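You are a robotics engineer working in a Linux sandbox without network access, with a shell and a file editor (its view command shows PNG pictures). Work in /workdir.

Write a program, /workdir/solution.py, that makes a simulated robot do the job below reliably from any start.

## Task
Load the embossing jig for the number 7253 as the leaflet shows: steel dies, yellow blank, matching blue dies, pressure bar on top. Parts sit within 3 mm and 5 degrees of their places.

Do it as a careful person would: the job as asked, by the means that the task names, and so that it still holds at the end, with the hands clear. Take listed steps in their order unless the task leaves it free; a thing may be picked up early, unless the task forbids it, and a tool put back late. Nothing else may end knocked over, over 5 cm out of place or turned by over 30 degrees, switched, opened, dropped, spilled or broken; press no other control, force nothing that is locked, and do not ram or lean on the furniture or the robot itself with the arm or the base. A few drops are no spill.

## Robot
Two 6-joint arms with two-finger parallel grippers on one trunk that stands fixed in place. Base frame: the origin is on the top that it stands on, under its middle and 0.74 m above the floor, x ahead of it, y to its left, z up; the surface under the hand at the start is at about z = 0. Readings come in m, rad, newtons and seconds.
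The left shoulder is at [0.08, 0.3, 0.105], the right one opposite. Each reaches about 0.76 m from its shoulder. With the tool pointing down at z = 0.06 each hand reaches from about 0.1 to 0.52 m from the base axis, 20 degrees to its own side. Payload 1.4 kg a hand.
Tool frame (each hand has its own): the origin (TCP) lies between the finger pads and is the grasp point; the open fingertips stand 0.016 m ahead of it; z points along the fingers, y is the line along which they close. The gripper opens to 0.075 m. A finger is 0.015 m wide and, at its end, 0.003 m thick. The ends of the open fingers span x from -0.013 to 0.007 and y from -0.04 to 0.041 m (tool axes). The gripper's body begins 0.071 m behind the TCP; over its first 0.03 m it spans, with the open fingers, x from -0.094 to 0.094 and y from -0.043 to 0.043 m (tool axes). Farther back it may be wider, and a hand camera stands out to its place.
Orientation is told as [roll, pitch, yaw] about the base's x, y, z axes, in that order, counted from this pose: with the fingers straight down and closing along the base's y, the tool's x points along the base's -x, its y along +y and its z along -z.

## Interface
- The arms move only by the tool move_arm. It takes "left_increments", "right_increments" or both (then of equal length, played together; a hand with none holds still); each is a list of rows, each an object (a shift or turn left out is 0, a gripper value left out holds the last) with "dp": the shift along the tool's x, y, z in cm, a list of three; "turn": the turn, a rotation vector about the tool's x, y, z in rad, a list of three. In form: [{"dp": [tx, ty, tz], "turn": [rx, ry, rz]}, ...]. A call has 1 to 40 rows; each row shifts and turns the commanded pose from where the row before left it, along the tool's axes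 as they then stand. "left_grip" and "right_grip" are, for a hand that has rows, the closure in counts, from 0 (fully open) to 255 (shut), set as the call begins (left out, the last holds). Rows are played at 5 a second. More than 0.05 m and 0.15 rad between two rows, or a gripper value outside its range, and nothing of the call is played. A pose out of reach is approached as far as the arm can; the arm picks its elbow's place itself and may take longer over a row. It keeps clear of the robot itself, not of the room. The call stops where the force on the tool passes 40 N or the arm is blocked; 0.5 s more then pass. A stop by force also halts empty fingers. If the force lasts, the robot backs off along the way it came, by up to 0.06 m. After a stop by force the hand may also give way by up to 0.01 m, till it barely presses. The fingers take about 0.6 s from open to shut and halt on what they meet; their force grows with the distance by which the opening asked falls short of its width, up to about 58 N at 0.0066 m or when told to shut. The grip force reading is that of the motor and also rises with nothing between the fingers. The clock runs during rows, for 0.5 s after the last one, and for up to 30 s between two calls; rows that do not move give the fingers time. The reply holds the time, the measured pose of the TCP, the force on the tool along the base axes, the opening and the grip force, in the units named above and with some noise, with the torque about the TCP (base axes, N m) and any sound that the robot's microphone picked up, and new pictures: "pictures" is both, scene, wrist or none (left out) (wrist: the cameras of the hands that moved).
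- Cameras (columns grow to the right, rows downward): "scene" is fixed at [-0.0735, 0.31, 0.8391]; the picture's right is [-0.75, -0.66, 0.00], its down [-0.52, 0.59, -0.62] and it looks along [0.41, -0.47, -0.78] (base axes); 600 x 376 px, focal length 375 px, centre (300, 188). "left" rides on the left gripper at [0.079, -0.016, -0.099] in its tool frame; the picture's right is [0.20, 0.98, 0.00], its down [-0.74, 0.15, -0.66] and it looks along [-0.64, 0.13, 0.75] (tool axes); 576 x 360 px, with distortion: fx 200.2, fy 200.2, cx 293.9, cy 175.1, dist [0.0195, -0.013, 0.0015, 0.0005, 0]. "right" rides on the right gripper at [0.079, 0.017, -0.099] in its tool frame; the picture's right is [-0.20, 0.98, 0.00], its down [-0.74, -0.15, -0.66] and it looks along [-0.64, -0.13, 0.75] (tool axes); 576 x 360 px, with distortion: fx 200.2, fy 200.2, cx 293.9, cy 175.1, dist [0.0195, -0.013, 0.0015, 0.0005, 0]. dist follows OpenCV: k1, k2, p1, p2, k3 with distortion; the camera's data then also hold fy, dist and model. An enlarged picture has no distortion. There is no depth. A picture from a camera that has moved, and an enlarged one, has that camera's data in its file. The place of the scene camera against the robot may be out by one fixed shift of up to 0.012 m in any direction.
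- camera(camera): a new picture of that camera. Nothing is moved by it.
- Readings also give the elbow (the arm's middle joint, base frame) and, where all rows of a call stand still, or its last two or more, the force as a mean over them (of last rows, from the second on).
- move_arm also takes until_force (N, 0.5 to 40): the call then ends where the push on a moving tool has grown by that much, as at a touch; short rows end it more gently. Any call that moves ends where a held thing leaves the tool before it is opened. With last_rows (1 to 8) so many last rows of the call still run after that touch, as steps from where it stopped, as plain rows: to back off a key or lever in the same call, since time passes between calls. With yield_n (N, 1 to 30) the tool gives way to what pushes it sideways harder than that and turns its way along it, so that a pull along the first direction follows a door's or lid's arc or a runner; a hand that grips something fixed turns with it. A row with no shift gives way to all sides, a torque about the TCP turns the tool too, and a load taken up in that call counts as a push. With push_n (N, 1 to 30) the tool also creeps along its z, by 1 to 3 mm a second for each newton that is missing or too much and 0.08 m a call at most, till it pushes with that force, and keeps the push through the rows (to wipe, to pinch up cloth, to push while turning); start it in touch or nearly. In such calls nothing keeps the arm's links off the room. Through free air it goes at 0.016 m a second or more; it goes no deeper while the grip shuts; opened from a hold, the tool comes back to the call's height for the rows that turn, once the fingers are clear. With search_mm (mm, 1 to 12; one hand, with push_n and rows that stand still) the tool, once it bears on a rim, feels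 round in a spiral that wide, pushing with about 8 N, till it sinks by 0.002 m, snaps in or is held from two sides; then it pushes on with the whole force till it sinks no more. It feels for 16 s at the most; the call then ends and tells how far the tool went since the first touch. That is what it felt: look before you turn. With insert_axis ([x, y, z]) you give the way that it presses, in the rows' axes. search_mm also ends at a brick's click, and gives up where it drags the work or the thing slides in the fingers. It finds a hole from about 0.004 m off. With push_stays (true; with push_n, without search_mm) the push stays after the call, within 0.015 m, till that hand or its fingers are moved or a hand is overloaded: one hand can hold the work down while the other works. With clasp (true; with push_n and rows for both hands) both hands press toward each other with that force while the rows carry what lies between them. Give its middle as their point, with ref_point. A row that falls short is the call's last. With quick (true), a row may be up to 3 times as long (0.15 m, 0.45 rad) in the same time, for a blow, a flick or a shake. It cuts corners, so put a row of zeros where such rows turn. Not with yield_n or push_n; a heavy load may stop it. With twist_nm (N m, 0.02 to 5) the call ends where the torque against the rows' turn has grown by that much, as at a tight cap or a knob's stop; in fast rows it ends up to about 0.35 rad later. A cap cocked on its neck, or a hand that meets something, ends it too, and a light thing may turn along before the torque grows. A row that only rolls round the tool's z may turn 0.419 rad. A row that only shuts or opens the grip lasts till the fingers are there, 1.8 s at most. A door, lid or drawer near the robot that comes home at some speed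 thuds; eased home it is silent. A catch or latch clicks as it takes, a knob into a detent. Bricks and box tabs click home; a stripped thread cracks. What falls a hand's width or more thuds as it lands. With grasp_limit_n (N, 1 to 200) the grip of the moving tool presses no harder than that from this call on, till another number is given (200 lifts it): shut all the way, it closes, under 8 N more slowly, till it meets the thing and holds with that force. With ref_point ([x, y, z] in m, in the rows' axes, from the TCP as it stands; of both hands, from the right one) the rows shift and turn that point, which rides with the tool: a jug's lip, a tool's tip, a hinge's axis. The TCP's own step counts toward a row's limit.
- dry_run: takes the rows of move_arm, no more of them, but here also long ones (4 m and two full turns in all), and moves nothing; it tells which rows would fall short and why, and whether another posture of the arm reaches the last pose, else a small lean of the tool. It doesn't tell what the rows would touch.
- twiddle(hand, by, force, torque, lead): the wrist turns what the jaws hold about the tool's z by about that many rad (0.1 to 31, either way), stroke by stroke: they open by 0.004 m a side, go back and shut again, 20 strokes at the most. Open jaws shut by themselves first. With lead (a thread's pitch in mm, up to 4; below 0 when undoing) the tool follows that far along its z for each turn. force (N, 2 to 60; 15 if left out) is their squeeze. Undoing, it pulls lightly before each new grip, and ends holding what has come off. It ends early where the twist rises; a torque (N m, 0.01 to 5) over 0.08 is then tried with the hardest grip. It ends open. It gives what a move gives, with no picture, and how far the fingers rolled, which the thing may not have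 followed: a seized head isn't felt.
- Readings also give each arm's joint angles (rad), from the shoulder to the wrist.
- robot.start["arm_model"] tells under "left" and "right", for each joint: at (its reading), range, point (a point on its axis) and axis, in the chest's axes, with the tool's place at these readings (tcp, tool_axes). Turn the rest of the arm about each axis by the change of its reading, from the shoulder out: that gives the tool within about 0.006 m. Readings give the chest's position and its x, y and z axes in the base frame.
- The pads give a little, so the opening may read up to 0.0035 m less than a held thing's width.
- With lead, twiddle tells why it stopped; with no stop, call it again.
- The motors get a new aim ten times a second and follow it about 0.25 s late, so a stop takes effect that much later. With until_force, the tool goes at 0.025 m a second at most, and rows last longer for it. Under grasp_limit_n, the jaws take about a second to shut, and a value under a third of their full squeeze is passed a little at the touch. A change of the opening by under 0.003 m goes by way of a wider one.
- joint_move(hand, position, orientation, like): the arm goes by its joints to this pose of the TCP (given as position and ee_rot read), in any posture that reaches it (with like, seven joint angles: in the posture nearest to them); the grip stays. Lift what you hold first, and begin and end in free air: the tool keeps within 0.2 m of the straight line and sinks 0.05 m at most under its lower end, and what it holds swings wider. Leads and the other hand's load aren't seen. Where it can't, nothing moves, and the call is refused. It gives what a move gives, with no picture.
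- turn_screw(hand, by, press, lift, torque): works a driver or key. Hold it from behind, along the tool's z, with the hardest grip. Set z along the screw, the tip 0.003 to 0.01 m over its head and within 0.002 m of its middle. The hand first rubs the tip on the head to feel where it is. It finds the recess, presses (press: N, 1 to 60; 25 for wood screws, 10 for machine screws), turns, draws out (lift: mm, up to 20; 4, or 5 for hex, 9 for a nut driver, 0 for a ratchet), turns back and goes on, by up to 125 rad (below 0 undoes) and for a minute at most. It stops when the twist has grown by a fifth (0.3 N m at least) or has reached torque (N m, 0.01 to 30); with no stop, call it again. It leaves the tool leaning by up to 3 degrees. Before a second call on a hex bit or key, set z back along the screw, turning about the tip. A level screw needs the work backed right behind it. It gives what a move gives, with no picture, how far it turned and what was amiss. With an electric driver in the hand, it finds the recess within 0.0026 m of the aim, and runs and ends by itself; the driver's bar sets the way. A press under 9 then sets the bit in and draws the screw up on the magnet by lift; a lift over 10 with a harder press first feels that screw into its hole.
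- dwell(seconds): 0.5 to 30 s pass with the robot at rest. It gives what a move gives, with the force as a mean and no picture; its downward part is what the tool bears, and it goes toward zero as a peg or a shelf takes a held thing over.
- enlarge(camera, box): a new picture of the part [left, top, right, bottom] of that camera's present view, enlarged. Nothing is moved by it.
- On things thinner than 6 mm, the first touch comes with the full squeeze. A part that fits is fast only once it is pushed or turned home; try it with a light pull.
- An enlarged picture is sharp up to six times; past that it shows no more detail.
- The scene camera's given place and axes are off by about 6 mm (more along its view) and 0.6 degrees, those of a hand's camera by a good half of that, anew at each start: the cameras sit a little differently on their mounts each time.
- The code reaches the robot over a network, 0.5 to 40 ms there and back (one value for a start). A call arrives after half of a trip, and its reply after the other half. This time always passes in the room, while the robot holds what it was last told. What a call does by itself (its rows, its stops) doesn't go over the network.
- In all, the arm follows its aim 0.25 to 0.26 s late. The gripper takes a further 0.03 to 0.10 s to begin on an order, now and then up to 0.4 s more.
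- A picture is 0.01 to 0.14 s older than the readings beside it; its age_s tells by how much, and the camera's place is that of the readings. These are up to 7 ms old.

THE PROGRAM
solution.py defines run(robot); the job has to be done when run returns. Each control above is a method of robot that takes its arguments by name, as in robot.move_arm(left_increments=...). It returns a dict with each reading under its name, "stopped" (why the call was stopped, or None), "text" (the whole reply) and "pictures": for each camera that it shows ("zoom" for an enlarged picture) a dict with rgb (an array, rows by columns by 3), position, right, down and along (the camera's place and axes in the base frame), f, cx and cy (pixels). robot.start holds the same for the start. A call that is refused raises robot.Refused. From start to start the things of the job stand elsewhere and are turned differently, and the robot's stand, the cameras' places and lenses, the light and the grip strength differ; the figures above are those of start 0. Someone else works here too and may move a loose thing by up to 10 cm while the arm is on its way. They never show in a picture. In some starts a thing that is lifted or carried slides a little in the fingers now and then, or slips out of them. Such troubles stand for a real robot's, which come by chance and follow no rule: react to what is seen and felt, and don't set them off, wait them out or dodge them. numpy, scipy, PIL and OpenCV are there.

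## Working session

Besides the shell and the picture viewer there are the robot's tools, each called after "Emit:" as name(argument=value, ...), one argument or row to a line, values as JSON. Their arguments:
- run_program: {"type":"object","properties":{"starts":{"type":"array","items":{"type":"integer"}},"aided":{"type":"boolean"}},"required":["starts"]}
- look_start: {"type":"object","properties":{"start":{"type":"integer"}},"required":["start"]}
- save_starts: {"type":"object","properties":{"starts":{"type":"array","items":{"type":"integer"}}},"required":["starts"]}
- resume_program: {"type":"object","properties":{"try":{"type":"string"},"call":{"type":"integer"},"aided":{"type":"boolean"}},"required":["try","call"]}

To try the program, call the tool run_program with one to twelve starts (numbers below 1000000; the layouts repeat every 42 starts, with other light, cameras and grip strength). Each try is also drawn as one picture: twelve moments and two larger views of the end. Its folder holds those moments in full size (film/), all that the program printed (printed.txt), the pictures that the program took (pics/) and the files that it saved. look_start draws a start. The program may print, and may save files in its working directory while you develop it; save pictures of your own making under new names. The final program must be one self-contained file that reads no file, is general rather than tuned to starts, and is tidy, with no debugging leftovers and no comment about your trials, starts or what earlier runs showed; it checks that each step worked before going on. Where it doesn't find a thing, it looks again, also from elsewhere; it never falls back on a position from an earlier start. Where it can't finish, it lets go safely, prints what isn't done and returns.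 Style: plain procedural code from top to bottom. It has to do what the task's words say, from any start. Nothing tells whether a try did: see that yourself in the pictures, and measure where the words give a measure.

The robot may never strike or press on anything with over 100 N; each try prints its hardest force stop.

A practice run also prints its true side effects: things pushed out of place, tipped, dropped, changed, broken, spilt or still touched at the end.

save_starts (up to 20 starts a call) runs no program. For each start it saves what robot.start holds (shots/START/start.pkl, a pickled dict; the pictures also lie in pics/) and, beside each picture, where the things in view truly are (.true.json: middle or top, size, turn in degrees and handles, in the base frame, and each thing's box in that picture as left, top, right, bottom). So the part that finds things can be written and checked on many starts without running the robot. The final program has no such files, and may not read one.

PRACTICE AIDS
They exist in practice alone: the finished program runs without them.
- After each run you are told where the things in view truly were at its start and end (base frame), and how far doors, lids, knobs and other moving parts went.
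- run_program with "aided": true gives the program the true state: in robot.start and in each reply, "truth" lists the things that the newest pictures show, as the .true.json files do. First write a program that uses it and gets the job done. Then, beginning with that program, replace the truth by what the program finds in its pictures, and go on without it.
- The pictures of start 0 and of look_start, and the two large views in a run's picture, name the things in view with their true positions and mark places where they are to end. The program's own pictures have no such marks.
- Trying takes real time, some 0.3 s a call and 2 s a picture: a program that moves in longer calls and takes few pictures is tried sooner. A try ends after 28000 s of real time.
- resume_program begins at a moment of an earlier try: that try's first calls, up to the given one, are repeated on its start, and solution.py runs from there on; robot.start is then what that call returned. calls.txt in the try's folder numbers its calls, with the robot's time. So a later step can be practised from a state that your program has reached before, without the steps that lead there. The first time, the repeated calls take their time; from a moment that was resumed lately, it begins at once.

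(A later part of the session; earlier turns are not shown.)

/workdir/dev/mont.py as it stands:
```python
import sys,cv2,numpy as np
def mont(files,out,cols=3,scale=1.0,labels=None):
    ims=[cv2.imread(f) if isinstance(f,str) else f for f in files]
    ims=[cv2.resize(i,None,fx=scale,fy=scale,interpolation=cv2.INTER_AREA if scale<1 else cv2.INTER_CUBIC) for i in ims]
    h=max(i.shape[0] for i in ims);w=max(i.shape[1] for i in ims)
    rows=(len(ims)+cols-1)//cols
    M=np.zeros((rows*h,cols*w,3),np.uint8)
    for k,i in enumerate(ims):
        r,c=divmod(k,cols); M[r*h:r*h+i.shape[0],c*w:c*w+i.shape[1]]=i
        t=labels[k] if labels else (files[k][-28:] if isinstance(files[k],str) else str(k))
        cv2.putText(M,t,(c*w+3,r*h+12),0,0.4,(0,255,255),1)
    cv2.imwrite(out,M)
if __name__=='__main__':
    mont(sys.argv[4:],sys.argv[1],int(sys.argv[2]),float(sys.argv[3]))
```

```bash
cd /workdir/dev; cat src/f_run.py; sed -n 85,190p src/d_plan.py
```

```text
# ---------------------------------------------------------------- picking up

ON_PINS = [0.004, 0.004, 0.004, 0.04, 0.04, 0.04]
# Where a part may have got to in the fingers: shifts along the tool's x and z, and a turn about its y.
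SLIDES = [(-0.008, 0, 0), (0.008, 0, 0), (0, 0.005, 0)] + [(0, 0, turn) for turn in (-0.15, 0.15, -0.3, 0.3, -0.5, 0.5)]


def sight(bot, hand, name, first=False):
    """Measures a part from close by."""
    guess = bot.things[name]
    view = look(bot, hand, apply(guess, corners(name, 0.025 if first else 0.01)))
    spread, guesses = FALLEN if face_up(guess) != 3 else ON_TABLE if is_level(name, guess) else TUMBLED, [guess]
    if first:
        turns = range(-24, 25, 8) if kind_of(name) in DIES else range(-6, 7, 2)
        guesses = [best_match(view, [name], raised(guess, z), 0.035, turns)[2] for z in (0, -0.012, 0.012)]
    found = max([fit_around(bot, [view], name, frame, spread, 0.007 if first else 0.004, 1 - first) for frame in guesses],
                key=lambda found: found.quality)
    if not (shows(view, name, found) if first else found.quality > 0.42):
        forget(bot, name)
        raise Trouble(f'the {name} does not lie where it was seen')
    frame, z = found.pose, rest_height(name) if found.pose[2, 3] > rest_height(name) / 2 else 0
    if first and is_level(name, frame) and face_up(frame) == 3 and name != 'bar':
        frame = learn(bot, hand, name, found, z)
    bot.things[name] = settled(name, frame, foot_of(name, frame)[2, 3]) if is_level(name, frame) else frame


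def squared(name, held):
    """A part's pose in the tool's frame, set square and central between the pads, and how far it may be off that."""
    axis = held[:3, abs(held[1, :3]).argmax()]
    turn = np.cross(axis * np.sign(axis[1]), [0, 1, 0]) * ([0, 0, 1] if name == 'blank' else 1)
    axes, middle = rotation(turn) @ held[:3, :3], (held @ middle_of(name))[:3, 3]
    shifts = [0.04, 0.002, 0.012] if name == 'bar' else [0.006, 0.0007, 0.004]
    turns = [0.04 if name == 'blank' else 0.01, 0.08, 0.01]
    return (pose(axes, middle * [1, 0, 1]) @ inverse(middle_of(name)),
            np.sqrt(np.square([shifts, turns]) @ axes ** 2).ravel())


def check_hold(bot):
    """Gives the held part up for lost if the fingers have closed past its width."""
    held = bot.held
    if held and opening(bot, held.hand) < min(held.span, SIZE[kind_of(held.name)][0]) - 0.008:
        bot.held, bot.things[held.name] = None, tool_pose(bot, held.hand) @ held.pose
        forget(bot, held.name)
        grip(bot, held.hand, OPEN if tool_pose(bot, held.hand)[2, 3] > 0.1 else held.span + 0.007)
        raise Trouble(f'the {held.name} has slipped out of the fingers')


def see_held(bot, view=None, pinned=False):
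    """Measures how the part lies in the fingers; returns whether it could be made out."""
    check_hold(bot)
    held, tool = bot.held, tool_pose(bot, bot.held.hand)
    views = [view or look(bot, held.hand, apply(tool @ held.pose, corners(held.name, 0.015)))]
    if held.name == 'bar':
        holes, middle = apply(held.pose, [[0, y, SIZE['bar'][2]] for y, _ in HOLES['bar']]), held.pose[:3, 3]
        hole = holes[holes[:, 0].argmin()]
        views += [look(bot, held.hand, apply(tool, [point])) for point in (hole, middle + 0.6 * (middle - hole))]
    guess, spread = squared(held.name, held.pose)
    if pinned and held.name == 'bar':
        spread[1] = 0.0005
    best = fit(views, held.name, tool @ guess, spread, 0.006 if held.name == 'bar' else 0.004, pinned=pinned)
    for x, z, turn in SLIDES if best.quality < 0.6 else []:
        slid = tool @ pose(ry(turn), [0 if pinned else x, 0, z]) @ guess
        found = fit(views, held.name, slid, spread, 0.005, pinned=pinned)
        best = found if found.quality > best.quality + 0.03 else best
    if best.quality > 0.35:
        held.pose = inverse(tool) @ best.pose
    return best.quality > 0.35


def push(bot, name, hand, stroke, shift):
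    """Pushes a die along the table. The stroke goes in short steps, so that the arm learns the load."""
    planned = bot.things[name]
    park(bot, other_hand(hand))
    over = pose(stroke[0][:3, :3], (planned @ middle_of(name))[:3, 3] + [0, 0, 0.05] - 0.02 * stroke[0][:3, 0])
    travel(bot, hand, within_reach(bot, hand, shifted(over, -0.015 * over[:3, 2])), 0.0)
    sight(bot, hand, name, first=True)
    check_unmoved(bot, name, planned)
    stroke = [shifted(tool, (foot_of(name, bot.things[name]) - foot_of(name, planned))[:3, 3]) for tool in stroke]
    move(bot, hand, [within_reach(bot, hand, raised(stroke[0], 0.025))], step=0.008)
    lower(bot, hand, raised(stroke[0], 0.001), 0.005)
    bot.things[name] = shifted(bot.things[name], shift)
    forget(bot, name)
    trim = bot.arms[hand].trim
    for tool in stroke[1:]:
        move(bot, hand, [raised(tool, -0.003)], step=0.003)
    bot.arms[hand].trim = trim
    move(bot, hand, [stroke[-2]], step=0.003)
    lift(bot, hand, 0.06)
    grip(bot, hand, OPEN)


def check_unmoved(bot, name, planned):
    if distance(bot.things[name], planned) > 0.03 or np.linalg.norm(turn_of(inverse(planned) @ bot.things[name])) > 0.2:
        raise Trouble(f'the {name} has been moved')


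def approach(bot, hand, name, grasp):
    """Takes the hand over the part and looks at it."""
    planned = bot.things[name]
    bot.tried.append((name, hand, grasp))
    travel(bot, hand, viewpoint(bot, hand, name, grasp), grasp.wide)
    sight(bot, hand, name, first=True)
    check_unmoved(bot, name, planned)


def pick(bot, hand, name, grasp):
    def above(height):
        return bot.things[name] @ shifted(grasp.tool, height * grasp.up)

    if kind_of(name) not in DIES:
        travel(bot, hand, within_reach(bot, hand, above(0.035)))
        sight(bot, hand, name)
    for height in (0.018 if abs(face_up(bot.things[name])) == 3 else 0.03, 0.001, 0, 0):
        if tool_pose(bot, hand)[2, 3] < above(height)[2, 3] + 0.001:
            move(bot, hand, [above(height + 0.008)], step=0.005)
        lower(bot, hand, above(height), 0.005, bot.things[name][:3, :3] @ grasp.up)
        sight(bot, hand, name)
        miss = (inverse(bot.things[name]) @ tool_pose(bot, hand) - grasp.tool)[:3, 3]
        high, aside = miss @ grasp.up, np.linalg.norm(np.cross(miss, grasp.up))
        if aside < 0.0035 and -0.003 < high < 0.0015:
            break
    if aside > 0.007 or abs(high) > 0.004:
        raise Trouble(f'the fingers have not got down beside the {name}')
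    in_tool = inverse(tool_pose(bot, hand)) @ bot.things[name]
    if grasp.shallow:
        move(bot, hand, [above(-0.005)], step=0.002, rest=2, free=False)
    grip(bot, hand, 0.0, grasp_limit_n=30 if name == 'blank' else 200)
    if not grasp.span - 0.0045 < opening(bot, hand) < grasp.span + 0.003:
        grip(bot, hand, grasp.wide)
        raise Trouble(f'the fingers have missed the {name}')
    if name == 'blank' and is_level(name, bot.things[name]) and bot.things[name][2, 3] > BATTEN / 2:
        stamp(bot.floor, apply(bot.things[name], np.c_[rectangle(0.024, 0.16), np.zeros(4)]), BATTEN)
    bot.held = SimpleNamespace(name=name, hand=hand, pose=squared(name, in_tool)[0], span=grasp.span, tries=0)
    lift(bot, hand, 0.028)


# ---------------------------------------------------------------- putting down

# Offsets, along the tool's x and y and in units of the part's play, for one attempt on the pins after another.
ATTEMPTS = [(0, 0), (0, 0), (1, 0), (-1, 0), (0, 0), (0, 0.8), (0, -0.8), (2, 0), (-2, 0)]


def let_go(bot, extra):
    """Opens the fingers by a little and takes them up and away."""
    held = bot.held
    move(bot, held.hand, [raised(tool_pose(bot, held.hand), -0.0005)], free=False)
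    bot.things[held.name] = tool_pose(bot, held.hand) @ held.pose
    grip(bot, held.hand, opening(bot, held.hand) + extra)
    bot.held = None
    lift(bot, held.hand, 0.035)


def set_aside(bot):
    """Puts the held part on a free place of the table from which it can go on to the jig."""
    held, refused = bot.held, []
    _, tilted, rest = laying(held.name, held.pose)
    for place in resting_places(bot, held.hand, held.name, held.pose)[:200]:
        if len(refused) > 5:
            break
        if any(distance(place, other) < 0.06 for other in refused):
            continue
        tool = place @ tilted @ inverse(held.pose)
        path = route(bot, held.hand, tool_pose(bot, held.hand), raised(tool, 0.035), held.span, held.name, held.pose)
        refused.append(place)
        if not path or not clear_of_robot(bot, held.hand, [path + [tool]], 0.012):
            continue
        travel(bot, held.hand, path[-1])
        see_held(bot)
        tool = place @ tilted @ inverse(held.pose)
        lower(bot, held.hand, raised(tool, 0.01), 0.009)
        sink(bot, held.hand, raised(tool, -0.008))
        if tool_pose(bot, held.hand)[2, 3] > tool[2, 3] + 0.01:
            lift(bot, held.hand, 0.03)
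            continue
        let_go(bot, 0.016)
        bot.things[held.name] = settled(held.name, bot.things[held.name] @ inverse(tilted) @ rest, 0)
        return
    raise Trouble(f'there is no free place for the {held.name}')


def see_work(bot, hand, name, frame, doubt):
    """Measures the jig, with a part at this pose on or over it; returns the view of the part."""
    views = [look(bot, hand, apply(frame, corners(name, 0.018))),
             look(bot, hand, apply(bot.things['jig'], corners('jig', 0.015)))]
    bot.things[name] = frame
    found = fit_around(bot, views, 'jig', bot.things['jig'], [0.015, 0.015, 0.006, 0.02, 0.02, 0.04], doubt)
    if found.quality < 0.45:
        forget(bot, 'jig')
        raise Trouble('the jig does not stand where it was seen')
    bot.things['jig'] = learn(bot, hand, 'jig', found, FEET) if doubt > 0.005 else found.pose
    views[0].pose = tool_pose(bot, hand) @ bot.arms[hand].mount
    return views[0]


def ends_in_jig(bot, name, frame):
    """Where the holes of a part at this pose, or the blank's edges by the outer pins, lie in the jig's frame."""
    ends = [(x, y, 0) for y in (0.08, -0.08) for x in (0.0225, -0.0225)]
    return apply(inverse(bot.things['jig']) @ frame, ends if name == 'blank' else [(0, y, 0) for y, _ in HOLES[kind_of(name)]])


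def see_both(bot, doubt=0.004, pinned=False):
    """Measures the jig and the held part; returns the heights of the part's two ends in the jig's frame."""
    check_hold(bot)
    held = bot.held
    if not see_held(bot, see_work(bot, held.hand, held.name, tool_pose(bot, held.hand) @ held.pose, doubt), pinned):
        raise Trouble(f'the {held.name} cannot be made out in the fingers')
    return ends_in_jig(bot, held.name, tool_pose(bot, held.hand) @ held.pose)[:, 2].reshape(2, -1).min(1)


def pass_tops(bot, slot, top):
    """Steers the held part by sight past the tops of the pins or posts at this height."""
    held = bot.held
    name, hand, play_of = held.name, held.hand, [0.0011 if kind_of(held.name) in DIES else 0.0022, 0.0011]
    for attempt in ATTEMPTS:
        offset = pose(place=tool_pose(bot, hand)[:3, :2] @ np.multiply(attempt, play_of) * [1, 1, 0])
        lower(bot, hand, offset @ over_slot(bot, name, slot, held.pose, top + 0.008), 0.003)
        see_both(bot)
        lower(bot, hand, offset @ over_slot(bot, name, slot, held.pose, top + 0.002), 0.002)
        move(bot, hand, [offset @ over_slot(bot, name, slot, held.pose, top - 0.008)], step=0.002, rest=2, free=False)
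        height = see_both(bot, pinned=True).max()
        if height < top - 0.0035:
            return
        lift(bot, hand, top + HOVER - height)
    raise Trouble(f'the {name} does not find its way over the pins')


def insert(bot, slot):
    """Brings the held part over its pins, lowers it to its seat and lets go."""
    held = bot.held
    travel(bot, held.hand, over_slot(bot, held.name, slot, held.pose))
    see_both(bot, 0.012)
    if slot_for(bot, held.hand, held.name, held.pose, 0.01) is None:
        raise Trouble(f'the {held.name} has turned too far in the fingers')
    for top in tops_for(held.name):
        pass_tops(bot, slot, top)
    for short in (0.003, 0.005, 0.008):
        sink(bot, held.hand, over_slot(bot, held.name, slot, held.pose, slot[2, 3] - 0.001))
        if see_both(bot, pinned=True).mean() < slot[2, 3] + short + 0.003 * (held.name == 'blank'):
            return let_go(bot, 0.007)
        move(bot, held.hand, [raised(tool_pose(bot, held.hand), 0.003)], step=0.002, free=False)
    raise Trouble(f'the {held.name} sticks on the pins')


def sits(bot, hand, name):
    """Whether a part is seen to sit in its place; if so, it is noted as loaded."""
    slot = min(slots(name), key=lambda slot: abs(wrap(yaw_of(inverse(bot.things[name]) @ bot.things['jig'] @ slot))))
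    if distance(bot.things[name], bot.things['jig'] @ slot) > 0.02:
        return False
    view = see_work(bot, hand, name, bot.things[name], 0.008)
    found = max((fit_thing(bot, [view], name, guess, ON_PINS, 0.006, pinned=True)
                 for guess in (bot.things[name], bot.things['jig'] @ slot)), key=lambda found: found.quality)
    off = ends_in_jig(bot, name, found.pose) - ends_in_jig(bot, name, bot.things['jig'] @ slot)
    if found.quality < 0.35 or abs(off).max() > (0.0035 if kind_of(name) in DIES else 0.007):
        return False
    bot.loaded[name] = slot
    del bot.things[name]
    return True


# ---------------------------------------------------------------- the job

def back_off(bot):
    """After a trouble: takes a hand that is low up and away."""
    try:
        check_hold(bot)
    except Trouble as trouble:
        print(f'{trouble}.'.capitalize())
    for hand in HANDS:
        if not bot.arms[hand].parked and tool_pose(bot, hand)[2, 3] < 0.1:
            lift(bot, hand, min(0.12 - tool_pose(bot, hand)[2, 3], 0.06))


def try_loading(bot, name, goes):
    """One go at taking a part toward its place in the jig; returns whether it sits there."""
    find(bot, 'jig')
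    if not bot.held:
        find(bot, name)
        choice = choose_grasp(bot, name)
        awkward = choice is None or (goes < 7 and radius_of(choice[0], bot.things[name]) > FAR)
        stroke = choose_push(bot, name) if awkward and kind_of(name) in DIES else None
        if stroke:
            push(bot, name, *stroke)
            return False
        if choice is None:
            look_again(bot, name, (-1) ** goes)
            raise Trouble(f'no hand can take the {name} where it lies')
        hand, grasp = choice
        approach(bot, hand, name, grasp)
        if sits(bot, hand, name):
            return True
        pick(bot, hand, name, grasp)
    hand, bot.held.tries = bot.held.hand, bot.held.tries + 1
    place = slot_for(bot, hand, name, bot.held.pose) if see_held(bot) and bot.held.tries < 4 else None
    if place is None:
        set_aside(bot)
        return False
    insert(bot, place[1])
    if sits(bot, hand, name):
        return True
    forget(bot, name)
    raise Trouble(f'the {name} does not sit in its place')


def attempt(bot, step, *arguments):
    """Runs a step and returns its result; after a trouble it backs off and returns None."""
    try:
        return step(bot, *arguments)
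    except (Trouble, bot.robot.Refused) as trouble:
        print(f'{trouble}.'.capitalize())
    if step is not back_off:
        attempt(bot, back_off)
    return None


def load(bot, name):
    return any(attempt(bot, try_loading, name, goes) for goes in range(18))


def put_down_anywhere(bot):
    held = bot.held
    sink(bot, held.hand, raised(tool_pose(bot, held.hand), -0.01 - (tool_pose(bot, held.hand) @ held.pose)[2, 3]))
    let_go(bot, 0.016)


def run(robot):
    bot = new_bot(robot)
    if any(attempt(bot, survey) for _ in range(3)):
        for name in ORDER:
            if not load(bot, name):
                break
    for step in (set_aside, put_down_anywhere):
        if bot.held:
            attempt(bot, step)
    for hand in HANDS:
        attempt(bot, park, hand)
    missing = [name for name in ORDER if name not in bot.loaded]
    print('Not done: ' + ', '.join(missing) + '.' if missing else 'The jig is loaded.')


def levelled(tool, held):
    """The tool's pose, tilted so that the part that it holds is level."""
    up = (tool @ held)[:3, 2]
    return pose(rotation(unit(np.cross(up, [0, 0, 1])) * np.arccos(np.clip(up[2], -1, 1))) @ tool[:3, :3], tool[:3, 3])


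def upper_hull(values):
    hull = []
    for i, value in enumerate(values):
        while len(hull) > 1 and ((values[hull[-1]] - values[hull[-2]]) * (i - hull[-2])
                                 <= (value - values[hull[-2]]) * (hull[-1] - hull[-2])):
            hull.pop()
        hull.append(i)
    return np.interp(np.arange(len(values)), hull, values[hull])


def by_joints(hand, first, last):
    count = 2 + int(np.max(abs(last - first) * [25, 25, 25, 15, 15, 10]))
    return [forward(hand, first + s * (last - first)) for s in np.linspace(0, 1, count)]


def route(bot, hand, start, goal, width, name=None, held=None):
    """Poses that take the hand, and a part held level, over the obstacles and no higher; None if there is no way."""
    load = np.zeros((0, 3)) if name is None else apply(held, part_points(name))
    swing = by_joints(hand, joints_for(hand, start), joints_for(hand, goal))
    if name is not None and tilt_of(goal @ held) < 0.1:
        swing = [levelled(frame, held) for frame in swing]
    spare = min(0.012, leeway(bot, hand, start) - 0.004)
    for margin, aside in ((0.02, 0.012), (0.012, 0.008), (0.005, 0.004)):
        heights = obstacles(bot, [name], aside)
        for widest in (1.0, 0.48, 0.42, 0.36, 0.3, 0.24):
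            arc = [at_radius(hand, frame, np.clip(radius_of(hand, frame), 0.17, widest)) for frame in swing]
            path = [start] + between(start, arc[0], 0.012, 0.1) + arc[1:] + between(arc[-1], goal, 0.012, 0.1)
            z = np.array([frame[2, 3] for frame in path])
            lowest = z + margin - [clearance(heights, np.vstack([hand_points(hand, frame, width), apply(frame, load)]))
                                   for frame in path]
            lifts = np.maximum(upper_hull(lowest) - z, 0)
            path = [raised(frame, lift) for frame, lift in zip(path, lifts)]
            if max(lifts[0], lifts[-1]) < 0.07 and all(leeway(bot, hand, frame) > spare for frame in path[1:]):
                return path + [goal]
    return None


def thinned(path, step):
    """The path with poses about a step apart, slower and with a halt at either end."""
    kept = [path[0], path[0]]
    for i, frame in enumerate(path[1:-2], 1):
        stride = step * min(1, 0.3 + 0.15 * min(i, len(path) - 2 - i))
        if distance(kept[-1], frame) > stride or np.linalg.norm(turn_of(inverse(kept[-1]) @ frame)) > 3.5 * stride:
            kept.append(frame)
    return kept + [path[-2], path[-2], path[-1]]


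def clear_of_robot(bot, hand, paths, spare):
    """Whether the robot itself lets the arm follow these paths, with so much to spare near its bases and trunk."""
    if bot.arms[hand].adrift:
        anchor(bot, hand)
    poses = [bot.arms[hand].command]
    for frame in [path[i] for path in paths for i in np.unique(np.linspace(0, len(path) - 1, 20).astype(int))]:
        toward = min([(post - frame[:3, 3]) * [1, 1, 0] for post in (*BASE.values(), np.zeros(3))], key=np.linalg.norm)
        if radius_of(hand, frame) < 0.5:
            nearer = shifted(frame, spare * unit(toward) * (np.linalg.norm(toward) < 0.17))
            poses.append(forward(hand, motor_joints(bot, hand, nearer)))
    rows = [row_to(a, b) for a, b in zip(poses, poses[1:])]
    return not rows or 'fall short' not in bot.robot.dry_run(**{hand + '_increments': rows})['text']


def drawn_in(base, roll=0.0):
    """A high posture close to the arm's base."""
    return np.array([base, -0.45, 1.75, 1.45, 0, roll])


def way_to(bot, hand, goal, width):
    """The route from where the hand is, with what it holds. A parked arm turns toward the goal before it reaches out."""
    load = (bot.held.name, bot.held.pose) if bot.held and bot.held.hand == hand else ()
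    lead = [tool_pose(bot, hand)]
    if bot.arms[hand].parked:
        lead = by_joints(hand, joints_for(hand, lead[0]), drawn_in(joints_for(hand, goal)[0]))
    path = route(bot, hand, lead[-1], goal, max(opening(bot, hand), width or 0), *load)
    return path and lead[:-1] + path


def travel(bot, hand, goal, width=None):
    path = way_to(bot, hand, goal, width)
    if path is None:
        raise Trouble(f'the {hand} arm has no clear way')
    bot.arms[hand].adrift |= abs(bot.arms[hand].trim).max() > 0.015
    move(bot, hand, thinned(path, 0.016 if bot.held else 0.022), width, step=0.04)


def swing_to(bot, hand, joints):
    """Goes to a posture high above all things by way of the joints; an empty hand opens."""
    start, width = read_joints(bot, hand), None if bot.held and bot.held.hand == hand else OPEN
    path = [start + s * (joints - start) for s in np.linspace(0, 1, 2 + int(8 * abs(joints - start).max()))]
    move(bot, hand, [true_pose(bot.model, hand, q) for q in path[1:]], width, step=0.04, rest=2)


def rise(bot, hand):
    """Draws the hand in and lifts it above all things."""
    if tool_pose(bot, hand)[2, 3] < 0.2 or radius_of(hand, tool_pose(bot, hand)) > 0.3:
        base, roll = read_joints(bot, hand)[[0, 5]]
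        joints = drawn_in(base, np.clip(roll, -1.8, 1.8))
        if way_to(bot, hand, forward(hand, joints), None):
            travel(bot, hand, forward(hand, joints))
```

```bash
cd /workdir/dev; sed -n 120,205p src/b_vision.py; cat dbg.py opt.py opt2.py build.sh
```

```text
            found.append((upright, 0 * out + [0, 0, 1], out * np.sign(out[0, :2] @ np.sign(corner)), colour, 'foot'))
    return found


def facing(name, eye):
    """1 if an eye in a thing's frame has a fair view of its top, -1 if of its underside, else 0."""
    slope = unit(eye - middle_of(name)[:3, 3])[2]
    return int(np.sign(slope)) * (abs(slope) > 0.3)


def edges(name, frame, eye, pinned):
    """What a thing shows to an eye, in its frame: (points, tangents, normals away from the colour, colour, rule)."""
    kind, face, eye = kind_of(name), face_up(frame), apply(inverse(frame), eye)
    lines, foot, side = outlines(name, face), stance(name, face)[0], facing(name, eye)
    found = [(apply(foot, points), tangents @ foot[:3, :3].T, normals @ foot[:3, :3].T, colour, rule)
             for points, tangents, normals, colour, rule in body_edges(name, face, apply(inverse(foot), eye))]
    if kind == 'jig':
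        found.append(flat_edge(*lines['stripe'], 'yellow', 'rim'))
    for cut in ['holes'] * (kind in HOLES and not pinned) + ['digit'] * (kind == 'blue') if side else []:
        found.append(flat_edge(lines[cut][0] * [1, 1, side > 0], lines[cut][1], COLOUR[kind], 'hole'))
    if kind == 'steel' and face == 3:
        points, normals = lines['digit']
        far = ((eye - points) * normals).sum(1) < 0.1 * eye[2]
        found.append(flat_edge(points[far], normals[far], 'white', 'rim'))
    return found


def hidden(points, eye, name, frame):
    """Which points a part at this frame hides from the eye."""
    box = corners(name, 0.0015)
    start, end = apply(inverse(frame), points), apply(inverse(frame), eye)
    times = (np.array([box.min(0), box.max(0) + [0, 0, 0.001]])[:, None] - start) / (end - start + 1e-9)
    return np.maximum(times.min(0).max(1), 0) < np.minimum(times.max(0).min(1), 1)


def seek(view, pixels, normals, colour, rule, reach):
    """How far along its normal each edge lies in the picture, and how sure that is."""
    steps = np.arange(-np.ceil(reach) - 4, np.ceil(reach) + 4.01, 0.5)
    at = pixels[:, None] + normals[:, None] * steps[None, :, None]
    rgb, member = sample(view.rgb, at), sample(view.maps[colour], at)
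    inner, outer, light = member[:, 3:-13], member[:, 13:-3], rgb.mean(2) + 8
    slope, drop = np.linalg.norm(rgb[:, 9:-7] - rgb[:, 7:-9], axis=2), np.log(light[:, 4:-12] / light[:, 12:-4])
    if rule == 'hole':
        likely = np.maximum(inner, ramp(drop, 0.5, 1) * 0.6) * ramp(drop, 0.05, 0.3)
    elif rule == 'crease':
        likely = inner * ramp(abs(drop), 0.03, 0.2)
    elif (colour, rule) == ('grey', 'foot'):
        likely = ramp(-drop, 0.05, 0.3) * (1 - outer)
    else:
        likely = inner * (1 - outer)
    if reach < 3.5 and rule in ('rim', 'foot'):
        likely = np.maximum(likely, 0.4)
    steps, contrast = steps[8:-8], slope / (light[:, 8:-8] + 20)
    peak = np.zeros(slope.shape, bool)
    peak[:, 1:-1] = (slope[:, 1:-1] >= slope[:, :-2]) & (slope[:, 1:-1] > slope[:, 2:]) & (contrast[:, 1:-1] > 0.03)
    score = peak * likely * np.sqrt(np.minimum(contrast, 0.5)) * np.exp(-0.7 * (steps / reach) ** 2)
    row, best = np.arange(len(score)), np.clip(score.argmax(1), 2, len(steps) - 3)
    hump = np.stack([slope[row, best + d] for d in range(-2, 3)], 1)
    hump = np.maximum(hump - 0.5 * hump[:, 2:3], 0) + 1e-9
    sure = (score[row, best] > 0) * likely[row, best] * ramp(contrast[row, best], 0.02, 0.12)
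    return steps[best] + 0.5 * hump @ np.arange(-2, 3) / hump.sum(1), sure


def visible(view, points, screens):
    seen = sample(view.clear, project(view, points)[None])[0] > 0.99
    for name, frame in screens.items():
        if name != 'jig' and seen.any():
            seen &= ~hidden(points, view.pose[:3, 3], name, frame)
    return seen


def slopes_at(view, points, across, frame):
    """How far points of a thing move along these directions of the picture as it is shifted and turned."""
    local = (points - view.pose[:3, 3]) @ view.pose[:3, :3]
    shift = np.c_[across, -(across * local[:, :2]).sum(1) / local[:, 2]] * view.f / local[:, 2:] @ view.pose[:3, :3].T
    return np.c_[shift, np.cross(points - frame[:3, 3], shift)]


def pin_rows(view, frame, reach, screens):
    """Rows like those of the edges, for the bright tops of the jig's pins and posts."""
    eye, rows = apply(inverse(frame), view.pose[:3, 3]), [np.zeros((0, 9))]
    for x, y, radius, tip, top in PINS:
        centre, slant = apply(frame, [[x, y, top]]), (eye[:2] - [x, y]) / (eye[2] - top)
        scale, step = view.f / np.linalg.norm(centre - view.pose[:3, 3]), radius / 6
        if np.linalg.norm(slant) > 1.8 or radius * scale < 2.5 or not visible(view, centre, screens)[0]:
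            continue


# ======================= development wrapper =======================
import pickle as _pk, time as _tm, traceback as _tb, os as _os, sys as _sys
np.set_printoptions(precision=1, suppress=True, linewidth=170)
BUDGET = 1500
_D = SimpleNamespace(calls=0, c0=0, n=0, bot=None, t0=_tm.time(), truth={}, log=[])
_print = print
def _p(*a):
    with open('dbg.txt', 'a') as f: _print('[%3d %4.0f]' % (_D.calls, _tm.time() - _D.t0), *a, file=f)
def print(*a): _p('!!', *a); _print('[%d]' % _D.calls, *a)
def _fmt(T): return '%s r%s y%.1f' % (1000 * T[:3, 3], np.degrees([-T[1, 2], T[0, 2]]), np.degrees(yaw_of(T)))
class _R:
    def __init__(s, r): s.r = r; s.start = r.start; s.Refused = r.Refused
    def __getattr__(s, k):
        f = getattr(s.r, k)
        def g(**a):
            if _D.calls - _D.c0 > BUDGET: _p('BUDGET'); raise SystemExit
            _D.calls += 1; o = f(**a)
            if o.get('truth'): _D.last_truth = o['truth']
            if k == 'dry_run' and 'short' in o['text']: _p('dry', o['text'][:200])
            if k == 'move_arm' and ('sound' in o['text'] or 'short' in o['text'] or o['stopped']): _p('MOVE', o['stopped'], [l for l in o['text'].split('\n') if 'sound' in l or 'short' in l or 'stopped' in l])
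            return o
        return g
_play = play
def play(bot, hand, rows, width=None, **o):
    try: _play(bot, hand, rows, width, **o)
    finally: _D.log.append(('move', dict(id=_D.calls, hand=hand, rows=len(rows), cmd=joints_for(hand, bot.arms[hand].command), q=read_joints(bot, hand), F=bot.reading[hand + '_contact_force'], w=opening(bot, hand), t=bot.reading['time_s'], by=_sys._getframe(2).f_code.co_name)))
_anchor = anchor
def anchor(bot, hand):
    a = bot.arms[hand]; c, t = a.command, a.trim; _anchor(bot, hand); _p(' anchor', hand, 'REFUSED' if a.adrift else '', 1000 * (c - a.command)[:3, 3], np.degrees(t), _sys._getframe(2).f_code.co_name)
_look = look
def look(bot, camera, points=None):
    v = _look(bot, camera, points); v.id = _D.calls; v.camera = camera
    d = dict(vars(v)); d.pop('maps'); d['rgb'] = cv2.imencode('.jpg', v.rgb.astype(np.uint8), [cv2.IMWRITE_JPEG_QUALITY, 98, cv2.IMWRITE_JPEG_SAMPLING_FACTOR, cv2.IMWRITE_JPEG_SAMPLING_FACTOR_444])[1]; d['clear'] = cv2.imencode('.png', v.clear.astype(np.uint8))[1]
    d['truth'] = getattr(_D, 'last_truth', None); d['cast'] = bot.lenses[camera].cast.copy()
    if camera in HANDS: d.update(tool=tool_pose(bot, camera), q=read_joints(bot, camera), side=bot.arms[camera].side.copy(), width=opening(bot, camera))
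    _D.log.append(('view', d)); return v
_fit = fit
def fit(views, name, guess, spread, doubt, riders={}, screens={}, pinned=False):
    f = _fit(views, name, guess, spread, doubt, riders, screens, pinned)
    _D.log.append(('fit', dict(views=[v.id for v in views], poses=[v.pose.copy() for v in views], name=name, guess=guess, spread=spread, doubt=doubt, riders=dict(riders), screens=dict(screens), pinned=pinned, pose=f.pose, quality=f.quality, by=[n for n in (_sys._getframe(i).f_code.co_name for i in (2, 3, 4, 5)) if n not in ('fit_thing', 'fit_around', '<listcomp>')][0], error=getattr(f, 'error', None))))
    if VERBOSE > 1: _p('   fit', name, 'q%.2f' % f.quality, getattr(f, 'count', 0), _fmt(f.pose), 'moved', 1000 * (f.pose - guess)[:3, 3])
    return f
_KIND = {'steel': 'steel die', 'blue': 'nylon die', 'blank': 'plate blank', 'bar': 'pressure bar', 'jig': 'embossing jig'}
def _true(name, T):
    t = getattr(_D, 'last_truth', None)
    if isinstance(t, dict): t = t.get('things')
    c = [x for x in t or [] if x['name'] == _KIND[kind_of(name)]]
    if not c: return ''
    x = min(c, key=lambda x: np.linalg.norm(np.array(x['centre']) - T[:3, 3]))
    return 'TRUE[%d %d z%d y%d t%d]' % (1000 * x['centre'][0], 1000 * x['centre'][1], 1000 * x['foot_top_z'][0], x['yaw'], x['tilt'])
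def _wrap(name, after):
    f = globals()[name]
    def g(*a, **k):
        r = f(*a, **k); after(r, *a, **k); return r
    globals()[name] = g
VERBOSE = 1
_wrap('find_mount', lambda r, b, h: _p('mount', h, 1000 * b.arms[h].mount[:3, 3]))
_wrap('calibrate', lambda r, b, h: _p('calib', h, np.degrees(b.model[11 * HANDS.index(h):][:8]), 1000 * arm_shift(b.model, h), _fmt(b.things['jig'])))
_wrap('choose_grasp', lambda r, b, n: r and _p('GRASP', n, r[0], 'cost %.1f span %.0f' % (r[1].cost, r[1].span * 1000), 'z-axis', 100 * r[1].tool[:3, 2], 'at', _fmt(b.things[n])))
_wrap('choose_push', lambda r, b, n: r and _p('PUSH', n, r[0], 'z-axis', 100 * r[1][0][:3, 2], 'x', 100 * r[1][0][:3, 0], 'n', len(r[1]), 'shift', 1000 * r[2], 'at', _fmt(b.things[n])))
_wrap('see_held', lambda r, b, v=None, p=0: None if v is not None else _p(' held', 1000 * b.held.pose[:3, 3], 'n', np.round(100 * b.held.pose[:3, 2]), r, 'w%.1f' % (1000 * opening(b, b.held.hand))))
def _both(r, b, d=0, pinned=0):
    T = inverse(b.things['jig']) @ tool_pose(b, b.held.hand) @ b.held.pose
    s = min(slots(b.held.name), key=lambda s: np.linalg.norm(s[:2, :2] - T[:2, :2])); fs = [e for k, e in _D.log[-60:] if k == 'fit' and e['views'][0] >= _D.calls - 3]
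    _p(' both z', 1000 * r, 'rel', _fmt(inverse(s) @ T), 'q', *['%.2f' % max(e['quality'] for e in fs if e['name'] == n) for n in ('jig', b.held.name)], 'Fz %.0f' % b.reading[b.held.hand + '_contact_force'][2], 'in', 1000 * b.held.pose[:3, 3], _true(b.held.name, tool_pose(b, b.held.hand) @ b.held.pose))
_wrap('see_both', _both)
_wrap('sight', lambda r, b, h, n, first=False: _p(' sight', _fmt(b.things[n]), _true(n, b.things[n]), 'tool', 1000 * (inverse(b.things[n]) @ tool_pose(b, h))[:3, 3], 'q%.2f' % _D.log[-1][1]['quality']))
_wrap('set_aside', lambda r, b: _p(' aside'))
_wrap('sits', lambda r, b, h, n: r and _p('SEATED', n, _fmt(inverse(b.things['jig'] @ b.loaded[n]) @ max(_D.log[-2:], key=lambda e: e[1]['quality'])[1]['pose']), 'q%.2f' % _D.log[-1][1]['quality'], 'jig', _fmt(b.things['jig']), _true('jig', b.things['jig'])))
_wrap('search_near', lambda r, b, c, n, *a: _p(' NEAR', c, n, *((_fmt(b.things[n]), 'tilt %.0f' % np.degrees(tilt_of(b.things[n])), _true(n, b.things[n])) if n in b.things else ('none', _true(n, b.traces[n]))), 'q%.2f' % _D.log[-1][1]['quality']))
def _state(bot, tag):
    d = dict(vars(bot)); d['robot'] = None; d['reading'] = {k: v for k, v in bot.reading.items() if k != 'pictures'}; d['tried'] = []
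    _pk.dump((d, _D.calls), open('state_%s.pkl' % tag.replace(' ', ''), 'wb'))
_wrap('new_bot', lambda r, x: setattr(_D, 'bot', r))
def _after_survey(r, b):
    for n, T in b.things.items(): _p('  thing', n, _fmt(T)) if VERBOSE > 0 else None
    _p('survey found', len(b.things)); cv2.imwrite('floor.png', np.clip(obstacles(b, [], 0) * 2500, 0, 255).astype(np.uint8).T[::-1, ::-1])
_wrap('survey', _after_survey)
_load = load
def load(bot, name):
    if name in bot.loaded: return True
    if STOP == name: raise SystemExit
    _state(bot, name); _p('=== LOAD', name, 'call', _D.calls); return _load(bot, name)
_run = run
RESUME = None; STOP = None
def run(robot):
    global new_bot, survey
    robot = _R(robot); _D.t0 = _tm.time()
    if RESUME:
        d, _D.calls = _pk.load(open(RESUME, 'rb')); bot = SimpleNamespace(**d); bot.robot = robot; _D.bot = bot; _D.c0 = _D.calls
        new_bot = lambda r: bot; survey = lambda b: True
    try: _run(robot)
    except SystemExit: pass
    except Exception: print(_tb.format_exc())
    _p('end'); _state(_D.bot, 'end'); _pk.dump(_D.log, open('log.pkl', 'wb'))
VERBOSE=1; STOP=None; BUDGET=1600
VERBOSE=1; STOP='steel 2'; BUDGET=260; RESUME='/workdir/dev/st_21.pkl'
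#!/bin/bash
# build.sh [extra dev files]
cd /workdir/dev; cat src/[a-z]_*.py > sol.py; cat sol.py "$@" > ../solution.py
```

```bash
cd /workdir/dev; cat ld.py show.py ed.py; grep -n "LOAD blank" -A45 ../runs/032_start30/dbg.txt | cut -c1-220
```

```text
import pickle, cv2, numpy as np, sol
from sol import *
np.set_printoptions(precision=1, suppress=True, linewidth=170)
def fmt(T): return '%s r%s y%.1f' % (1000 * T[:3, 3], np.degrees([-T[1, 2], T[0, 2]]), np.degrees(yaw_of(T)))
def load_log(path):
    L=pickle.load(open(path,'rb'))
    return {d['id']:d for k,d in L if k=='view'}, [d for k,d in L if k=='fit']
def view(d, pose_=None):
    rgb=cv2.imdecode(d['rgb'],1)
    v=make_view(dict(rgb=rgb,f=d['f'],cx=d['centre'][0],cy=d['centre'][1]), d['pose'] if pose_ is None else pose_, d['cast'].copy())
    v.clear=cv2.imdecode(d['clear'],0).astype(np.float32); v.id=d['id']
    return v
def draw(v,name=None,frame=None,riders={},scale=1,mask=True,screens={}):
    im=cv2.resize(v.rgb[...,::-1].astype(np.uint8),None,fx=scale,fy=scale,interpolation=cv2.INTER_CUBIC)
    if mask:
        c=cv2.findContours((cv2.resize(v.clear,None,fx=scale,fy=scale)<0.5).astype(np.uint8),cv2.RETR_LIST,cv2.CHAIN_APPROX_SIMPLE)[0]
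        cv2.drawContours(im,c,-1,(255,0,255),1)
    if name:
        for piece,where in {name:frame,**{p:frame@s for p,s in riders.items()}}.items():
            for pts,t,n,col,rule in edges(piece,where,v.pose[:3,3],piece!=name):
                if not len(pts): continue
                for p in project(v,apply(where,pts)):
                    if abs(p).max()<1e4: cv2.circle(im,(int(p[0]*scale*16-8),int(p[1]*scale*16-8)),12,{'rim':(0,0,255),'foot':(0,255,255),'crease':(255,255,0),'hole':(0,255,0),'pin':(255,0,255)}[rule],-1,cv2.LINE_AA,4)
    return im
def remask(v,d):
    v.clear=np.ones_like(v.clear); v.clear[:3], v.clear[-3:], v.clear[:, :3], v.clear[:, -3:] = 0, 0, 0, 0
    if 'tool' in d: cover_hand(v, v.pose@inverse(d['pose'])@d['tool'], d['width'])
    return v
from ld import *
from mont import mont
import sys
# show.py cols scale run:start:view[:name] ...
ims=[];lab=[];cache={}
for a in sys.argv[3:]:
    r,s,i,*n=a.split(':')
    if (r,s) not in cache: cache[r,s]=load_log(f'../runs/{r}_start{s}/log.pkl')
    V,F=cache[r,s]; i=int(i)
    while i not in V: i-=1
    fs=[f for f in F if i in f['views'] and (not n or f['name'].startswith(n[0]))]
    v=view(V[i]); sc=float(sys.argv[2])
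    if fs:
        last=[f for f in fs if f['name']==fs[-1]['name'] and f['by']==fs[-1]['by']]
        f=max(last,key=lambda f:f['quality']) if last[-1]['by']!='identify' else last[-1]
        v.pose=f['poses'][f['views'].index(i)]
        ims.append(draw(v,f['name'],f['pose'],f['riders'],scale=sc)); lab.append(f"{r}:{s}:{i} {f['name']} q{f['quality']:.2f} {f['by']}")
    else: ims.append(draw(v,scale=sc)); lab.append(f'{r}:{s}:{i}')
mont(ims,'o1.png',int(sys.argv[1]),1,lab)
def sub(p,*pairs):
    s=open('/workdir/dev/'+p).read()
    for a,b in zip(pairs[::2],pairs[1::2]):
        assert a in s,(p,a)
        s=s.replace(a,b)
    open('/workdir/dev/'+p,'w').write(s)
def cut(p,a,b,new):
    s=open('/workdir/dev/'+p).read(); i=s.index(a); j=s.index(b,i) if b else len(s)
    open('/workdir/dev/'+p,'w').write(s[:i]+new+s[j:])
88:[323  371] === LOAD blank call 323
89-[324  371] GRASP blank left cost 2.4 span 45 z-axis [ 10.3 -17.4 -97.9] at [511.8  27.7  18. ] r[ 0. -0.] y1.3
90-[326  375]  sight [517.4  32.6  14.8] r[0. 0.] y1.4 TRUE[517 30 z18 y-89 t0] tool [-1.9 78.7 87.5] q0.96
91-[328  377]  sight [516.1  33.   15.1] r[0. 0.] y0.9 TRUE[517 30 z18 y-89 t0] tool [ 2.  56.6 45.3] q0.98
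92-[332  380]  sight [516.2  30.4  15.2] r[0. 0.] y1.0 TRUE[517 30 z18 y-89 t0] tool [-0.7 54.9 27.5] q1.00
93-[337  383]  sight [516.   29.7  14.4] r[0. 0.] y1.1 TRUE[517 30 z18 y-89 t0] tool [-0.5 54.2 12.9] q1.00
94-[339  385]  sight [516.1  29.4  14.6] r[0. 0.] y1.0 TRUE[517 30 z18 y-89 t0] tool [-1.6 54.4  6.9] q1.00
95-[342  389]  held [-52.2   0.4  15.3] n [-18.  11. -98.] True w43.8
96-[345  395]  both z [82.1 77.8] rel [-0.5  4.4 50.5] r[1.5 6.4] y0.1 q 0.91 0.98 Fz -0 in [-50.7   0.5  12.7] TRUE[195 -113 z79 y-97 t7]
97-[350  398]  both z [79.4 76.7] rel [-1.2  1.8 48.8] r[1.  7.1] y-0.1 q 0.83 0.64 Fz 1 in [-48.6   0.8   9.1] TRUE[193 -118 z76 y-97 t7]
98-[357  404]  both z [67.5 69.7] rel [ 1.7 -1.6 38.9] r[-0.8  5.8] y0.0 q 0.87 0.82 Fz 1 in [-47.6   1.    6.7] TRUE[195 -124 z58 y-97 t7]
99-[362  409]  both z [74.8 75.2] rel [-1.4  0.1 45.6] r[-0.1  6.6] y-0.1 q 0.95 0.67 Fz 0 in [-47.8   0.9   7.2] TRUE[193 -121 z67 y-97 t7]
100-[369  415]  both z [65.6 68.9] rel [ 2.1 -0.9 38. ] r[-1.2  6.9] y0.0 q 0.89 0.84 Fz 1 in [-46.3   1.2   3.4] TRUE[195 -125 z52 y-97 t8]
101-[373  419]  both z [71.5 73.2] rel [ 0.4  1.2 43.1] r[-0.6  7. ] y0.1 q 0.89 0.85 Fz 0 in [-47.2   1.1   4.9] TRUE[195 -122 z61 y-97 t8]
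102-[378  425]  both z [66.4 68.5] rel [ 1.4  2.3 37.8] r[-0.8  6.1] y-0.1 q 0.89 0.80 Fz 1 in [-45.7   1.5   0.9] TRUE[195 -123 z51 y-97 t9]
103-[384  431]  both z [73.4 74.4] rel [-1.6  0.7 44.5] r[-0.4  6.6] y0.0 q 0.91 0.73 Fz 0 in [-45.6   1.7  -2.7] TRUE[192 -125 z56 y-97 t9]
104-[390  438]  both z [61.9 63.7] rel [ 1.3 -2.8 33. ] r[-0.7  5.5] y-0.0 q 0.91 0.84 Fz 1 in [-43.4   1.8  -4.7] TRUE[194 -131 z37 y-97 t12]
105-[393  441]  both z [69.2 71. ] rel [ 1.5 -3.  40.8] r[-0.7  7. ] y0.1 q 0.84 0.78 Fz -1 in [-45.    1.5  -0.3] TRUE[194 -129 z49 y-97 t11]
106-[397  446]  both z [64.1 64.5] rel [ 0.2  0.4 34.8] r[-0.1  6.4] y-0.2 q 0.82 0.64 Fz 1 in [-43.5   2.   -5.6] TRUE[193 -127 z40 y-97 t11]
107-[402  451]  both z [72.3 80.8] rel [-2.2 -0.3 47.1] r[-2.9  6.6] y-1.3 q 0.90 0.63 Fz 0 in [-45.8   0.3  -6.9] TRUE[192 -126 z50 y-97 t11]
108-[409  458]  both z [64.  66.6] rel [ 1.7  0.7 35.7] r[-0.9  6.1] y0.1 q 0.94 0.75 Fz 4 in [-44.1   0.5 -10.8] TRUE[197 -127 z34 y-95 t13]
109-[414  463]  both z [72.4 72.3] rel [-0.   2.8 43.2] r[-0.   7.2] y0.4 q 0.91 0.68 Fz 0 in [-45.    0.1 -11.5] TRUE[195 -124 z43 y-95 t13]
110-[419  469]  both z [69.3 72.9] rel [-2.   0.2 41.4] r[-1.2  5.9] y-0.6 q 0.94 0.64 Fz 9 in [-44.7   0.4 -14.1] TRUE[193 -127 z39 y-96 t12]
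111-[423  473]  both z [75.  77.9] rel [-3.6  1.2 47. ] r[-1.   6.6] y-0.7 q 0.93 0.66 Fz -0 in [-45.2   0.4 -14.9] TRUE[192 -125 z46 y-96 t12]
112-[430  481]  both z [66.  67.4] rel [ 0.5  3.2 37. ] r[-0.5  6. ] y-0.0 q 0.99 0.71 Fz 7 in [-44.3   0.  -15.1] TRUE[197 -124 z33 y-95 t14]
113-[434  486]  both z [68.  67.8] rel [ 2.3 -4.8 39. ] r[0.1 7.9] y0.1 q 0.88 0.64 Fz -1 in [-45.6  -1.1  -7.9] TRUE[199 -130 z43 y-94 t14]
114-[437  491]  both z [58.1 56. ] rel [ 1.3 -3.5 28.2] r[0.6 8.1] y0.9 q 0.88 0.56 Fz 2 in [-45.8  -0.3  -6.7] TRUE[197 -128 z34 y-94 t14]
115-[441  496]  both z [62.5 40.3] rel [ 1.5 -1.9 22.5] r[7.8 8.1] y1.6 q 0.90 0.47 Fz 6 in [-46.9   1.5  -0.4] TRUE[196 -124 z34 y-96 t14]
116-[448  503]  anchor left  [ -6.1   0.6 -34.1] [-0.1  2.7  2.1 -3.1 -1.6  0.3] pass_tops
117-[451  509]  both z [57.3 61. ] rel [ 0.2  0.5 29.8] r[-1.2  6.8] y-0.8 q 0.92 0.49 Fz 11 in [-47.4   0.1  -1.9] TRUE[195 -124 z33 y-97 t14]
118-[456  515]  both z [58.1 60.3] rel [ 0.7 -0.6 29.8] r[-0.8  6.7] y-0.4 q 0.89 0.52 Fz 3 in [-46.   -0.4  -1.7] TRUE[196 -126 z34 y-96 t14]
119-[462  521]  anchor left  [-10.   10.4 -33.5] [-0.   2.7  1.8 -0.5 -1.7  0.4] lower
120-[466  528]  both z [57.1 58.2] rel [ 1.  -0.3 28.1] r[-0.4  6.3] y0.1 q 0.89 0.51 Fz 13 in [-45.4  -0.7   0.3] TRUE[197 -126 z34 y-96 t14]
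121-[471  533]  both z [57.5 59. ] rel [ 0.8 -7.  28.8] r[-0.5  6.6] y-0.1 q 0.90 0.51 Fz 8 in [-52.   -0.6   1.6] TRUE[197 -126 z34 y-96 t15]
122-[477  540]  anchor left  [ -6.5  18.4 -34. ] [ 0.4  2.5  2.3  0.5 -1.3 -0.3] lower
123-[481  545]  both z [53.5 54.8] rel [ 1.3 -1.4 24.7] r[-0.4  6.4] y-0.6 q 0.83 0.45 Fz 12 in [-51.8   0.3   4.7] TRUE[197 -120 z33 y-96 t15]
124-[485  551]  both z [55.9 56.1] rel [ 0.9 10.4 26.5] r[-0.1  6.2] y0.1 q 0.85 0.52 Fz -0 in [-42.2   0.9   0.4] TRUE[196 -119 z33 y-96 t15]
125-[489  555]  anchor left  [ -8.9  -8.9 -20.7] [-0.5  1.7  0.9 -3.1 -2.  -0.3] lower
126-[492  558]  anchor left  [ -6.1  -5.  -19.8] [-0.2  1.2  1.1 -2.5 -1.5 -0.6] pass_tops
127-[495  563]  both z [56.9 53.1] rel [ 1.3  3.2 25.2] r[1.2 5.8] y1.1 q 0.94 0.50 Fz 12 in [-41.1  -0.6   1.9] TRUE[198 -126 z34 y-94 t15]
128-[500  570]  both z [58.1 58.1] rel [ 0.1  2.1 28.5] r[-0.   6.2] y0.2 q 0.93 0.62 Fz 6 in [-41.3   0.1   0. ] TRUE[195 -128 z34 y-96 t15]
129-[504  575]  anchor left  [ -5.2  -5.3 -17. ] [ 0.   1.6  0.2 -1.7 -2.3  0. ] lower
130-[510  584]  both z [54.9 56.3] rel [ 0.9 -0.8 25.9] r[-0.5  5.7] y-0.2 q 0.95 0.50 Fz 17 in [-41.9  -0.7   2.9] TRUE[197 -129 z34 y-96 t15]
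131-[515  591]  both z [55.3 54.7] rel [ 1.5 -1.4 25.6] r[0.2 6.5] y0.2 q 0.94 0.54 Fz 10 in [-41.5  -0.3   3. ] TRUE[197 -130 z34 y-95 t16]
132-[517  593]  anchor left  [ -3.8   2.  -21.4] [ 0.1  2.3  1.5 -1.9 -1.2 -0.4] lower
133-[524  602]  both z [53.6 51.5] rel [ 1.8 -1.6 22.6] r[0.7 5.2] y0.6 q 0.92 0.55 Fz 16 in [-40.8   0.1   6.5] TRUE[197 -130 z34 y-96 t15]
```

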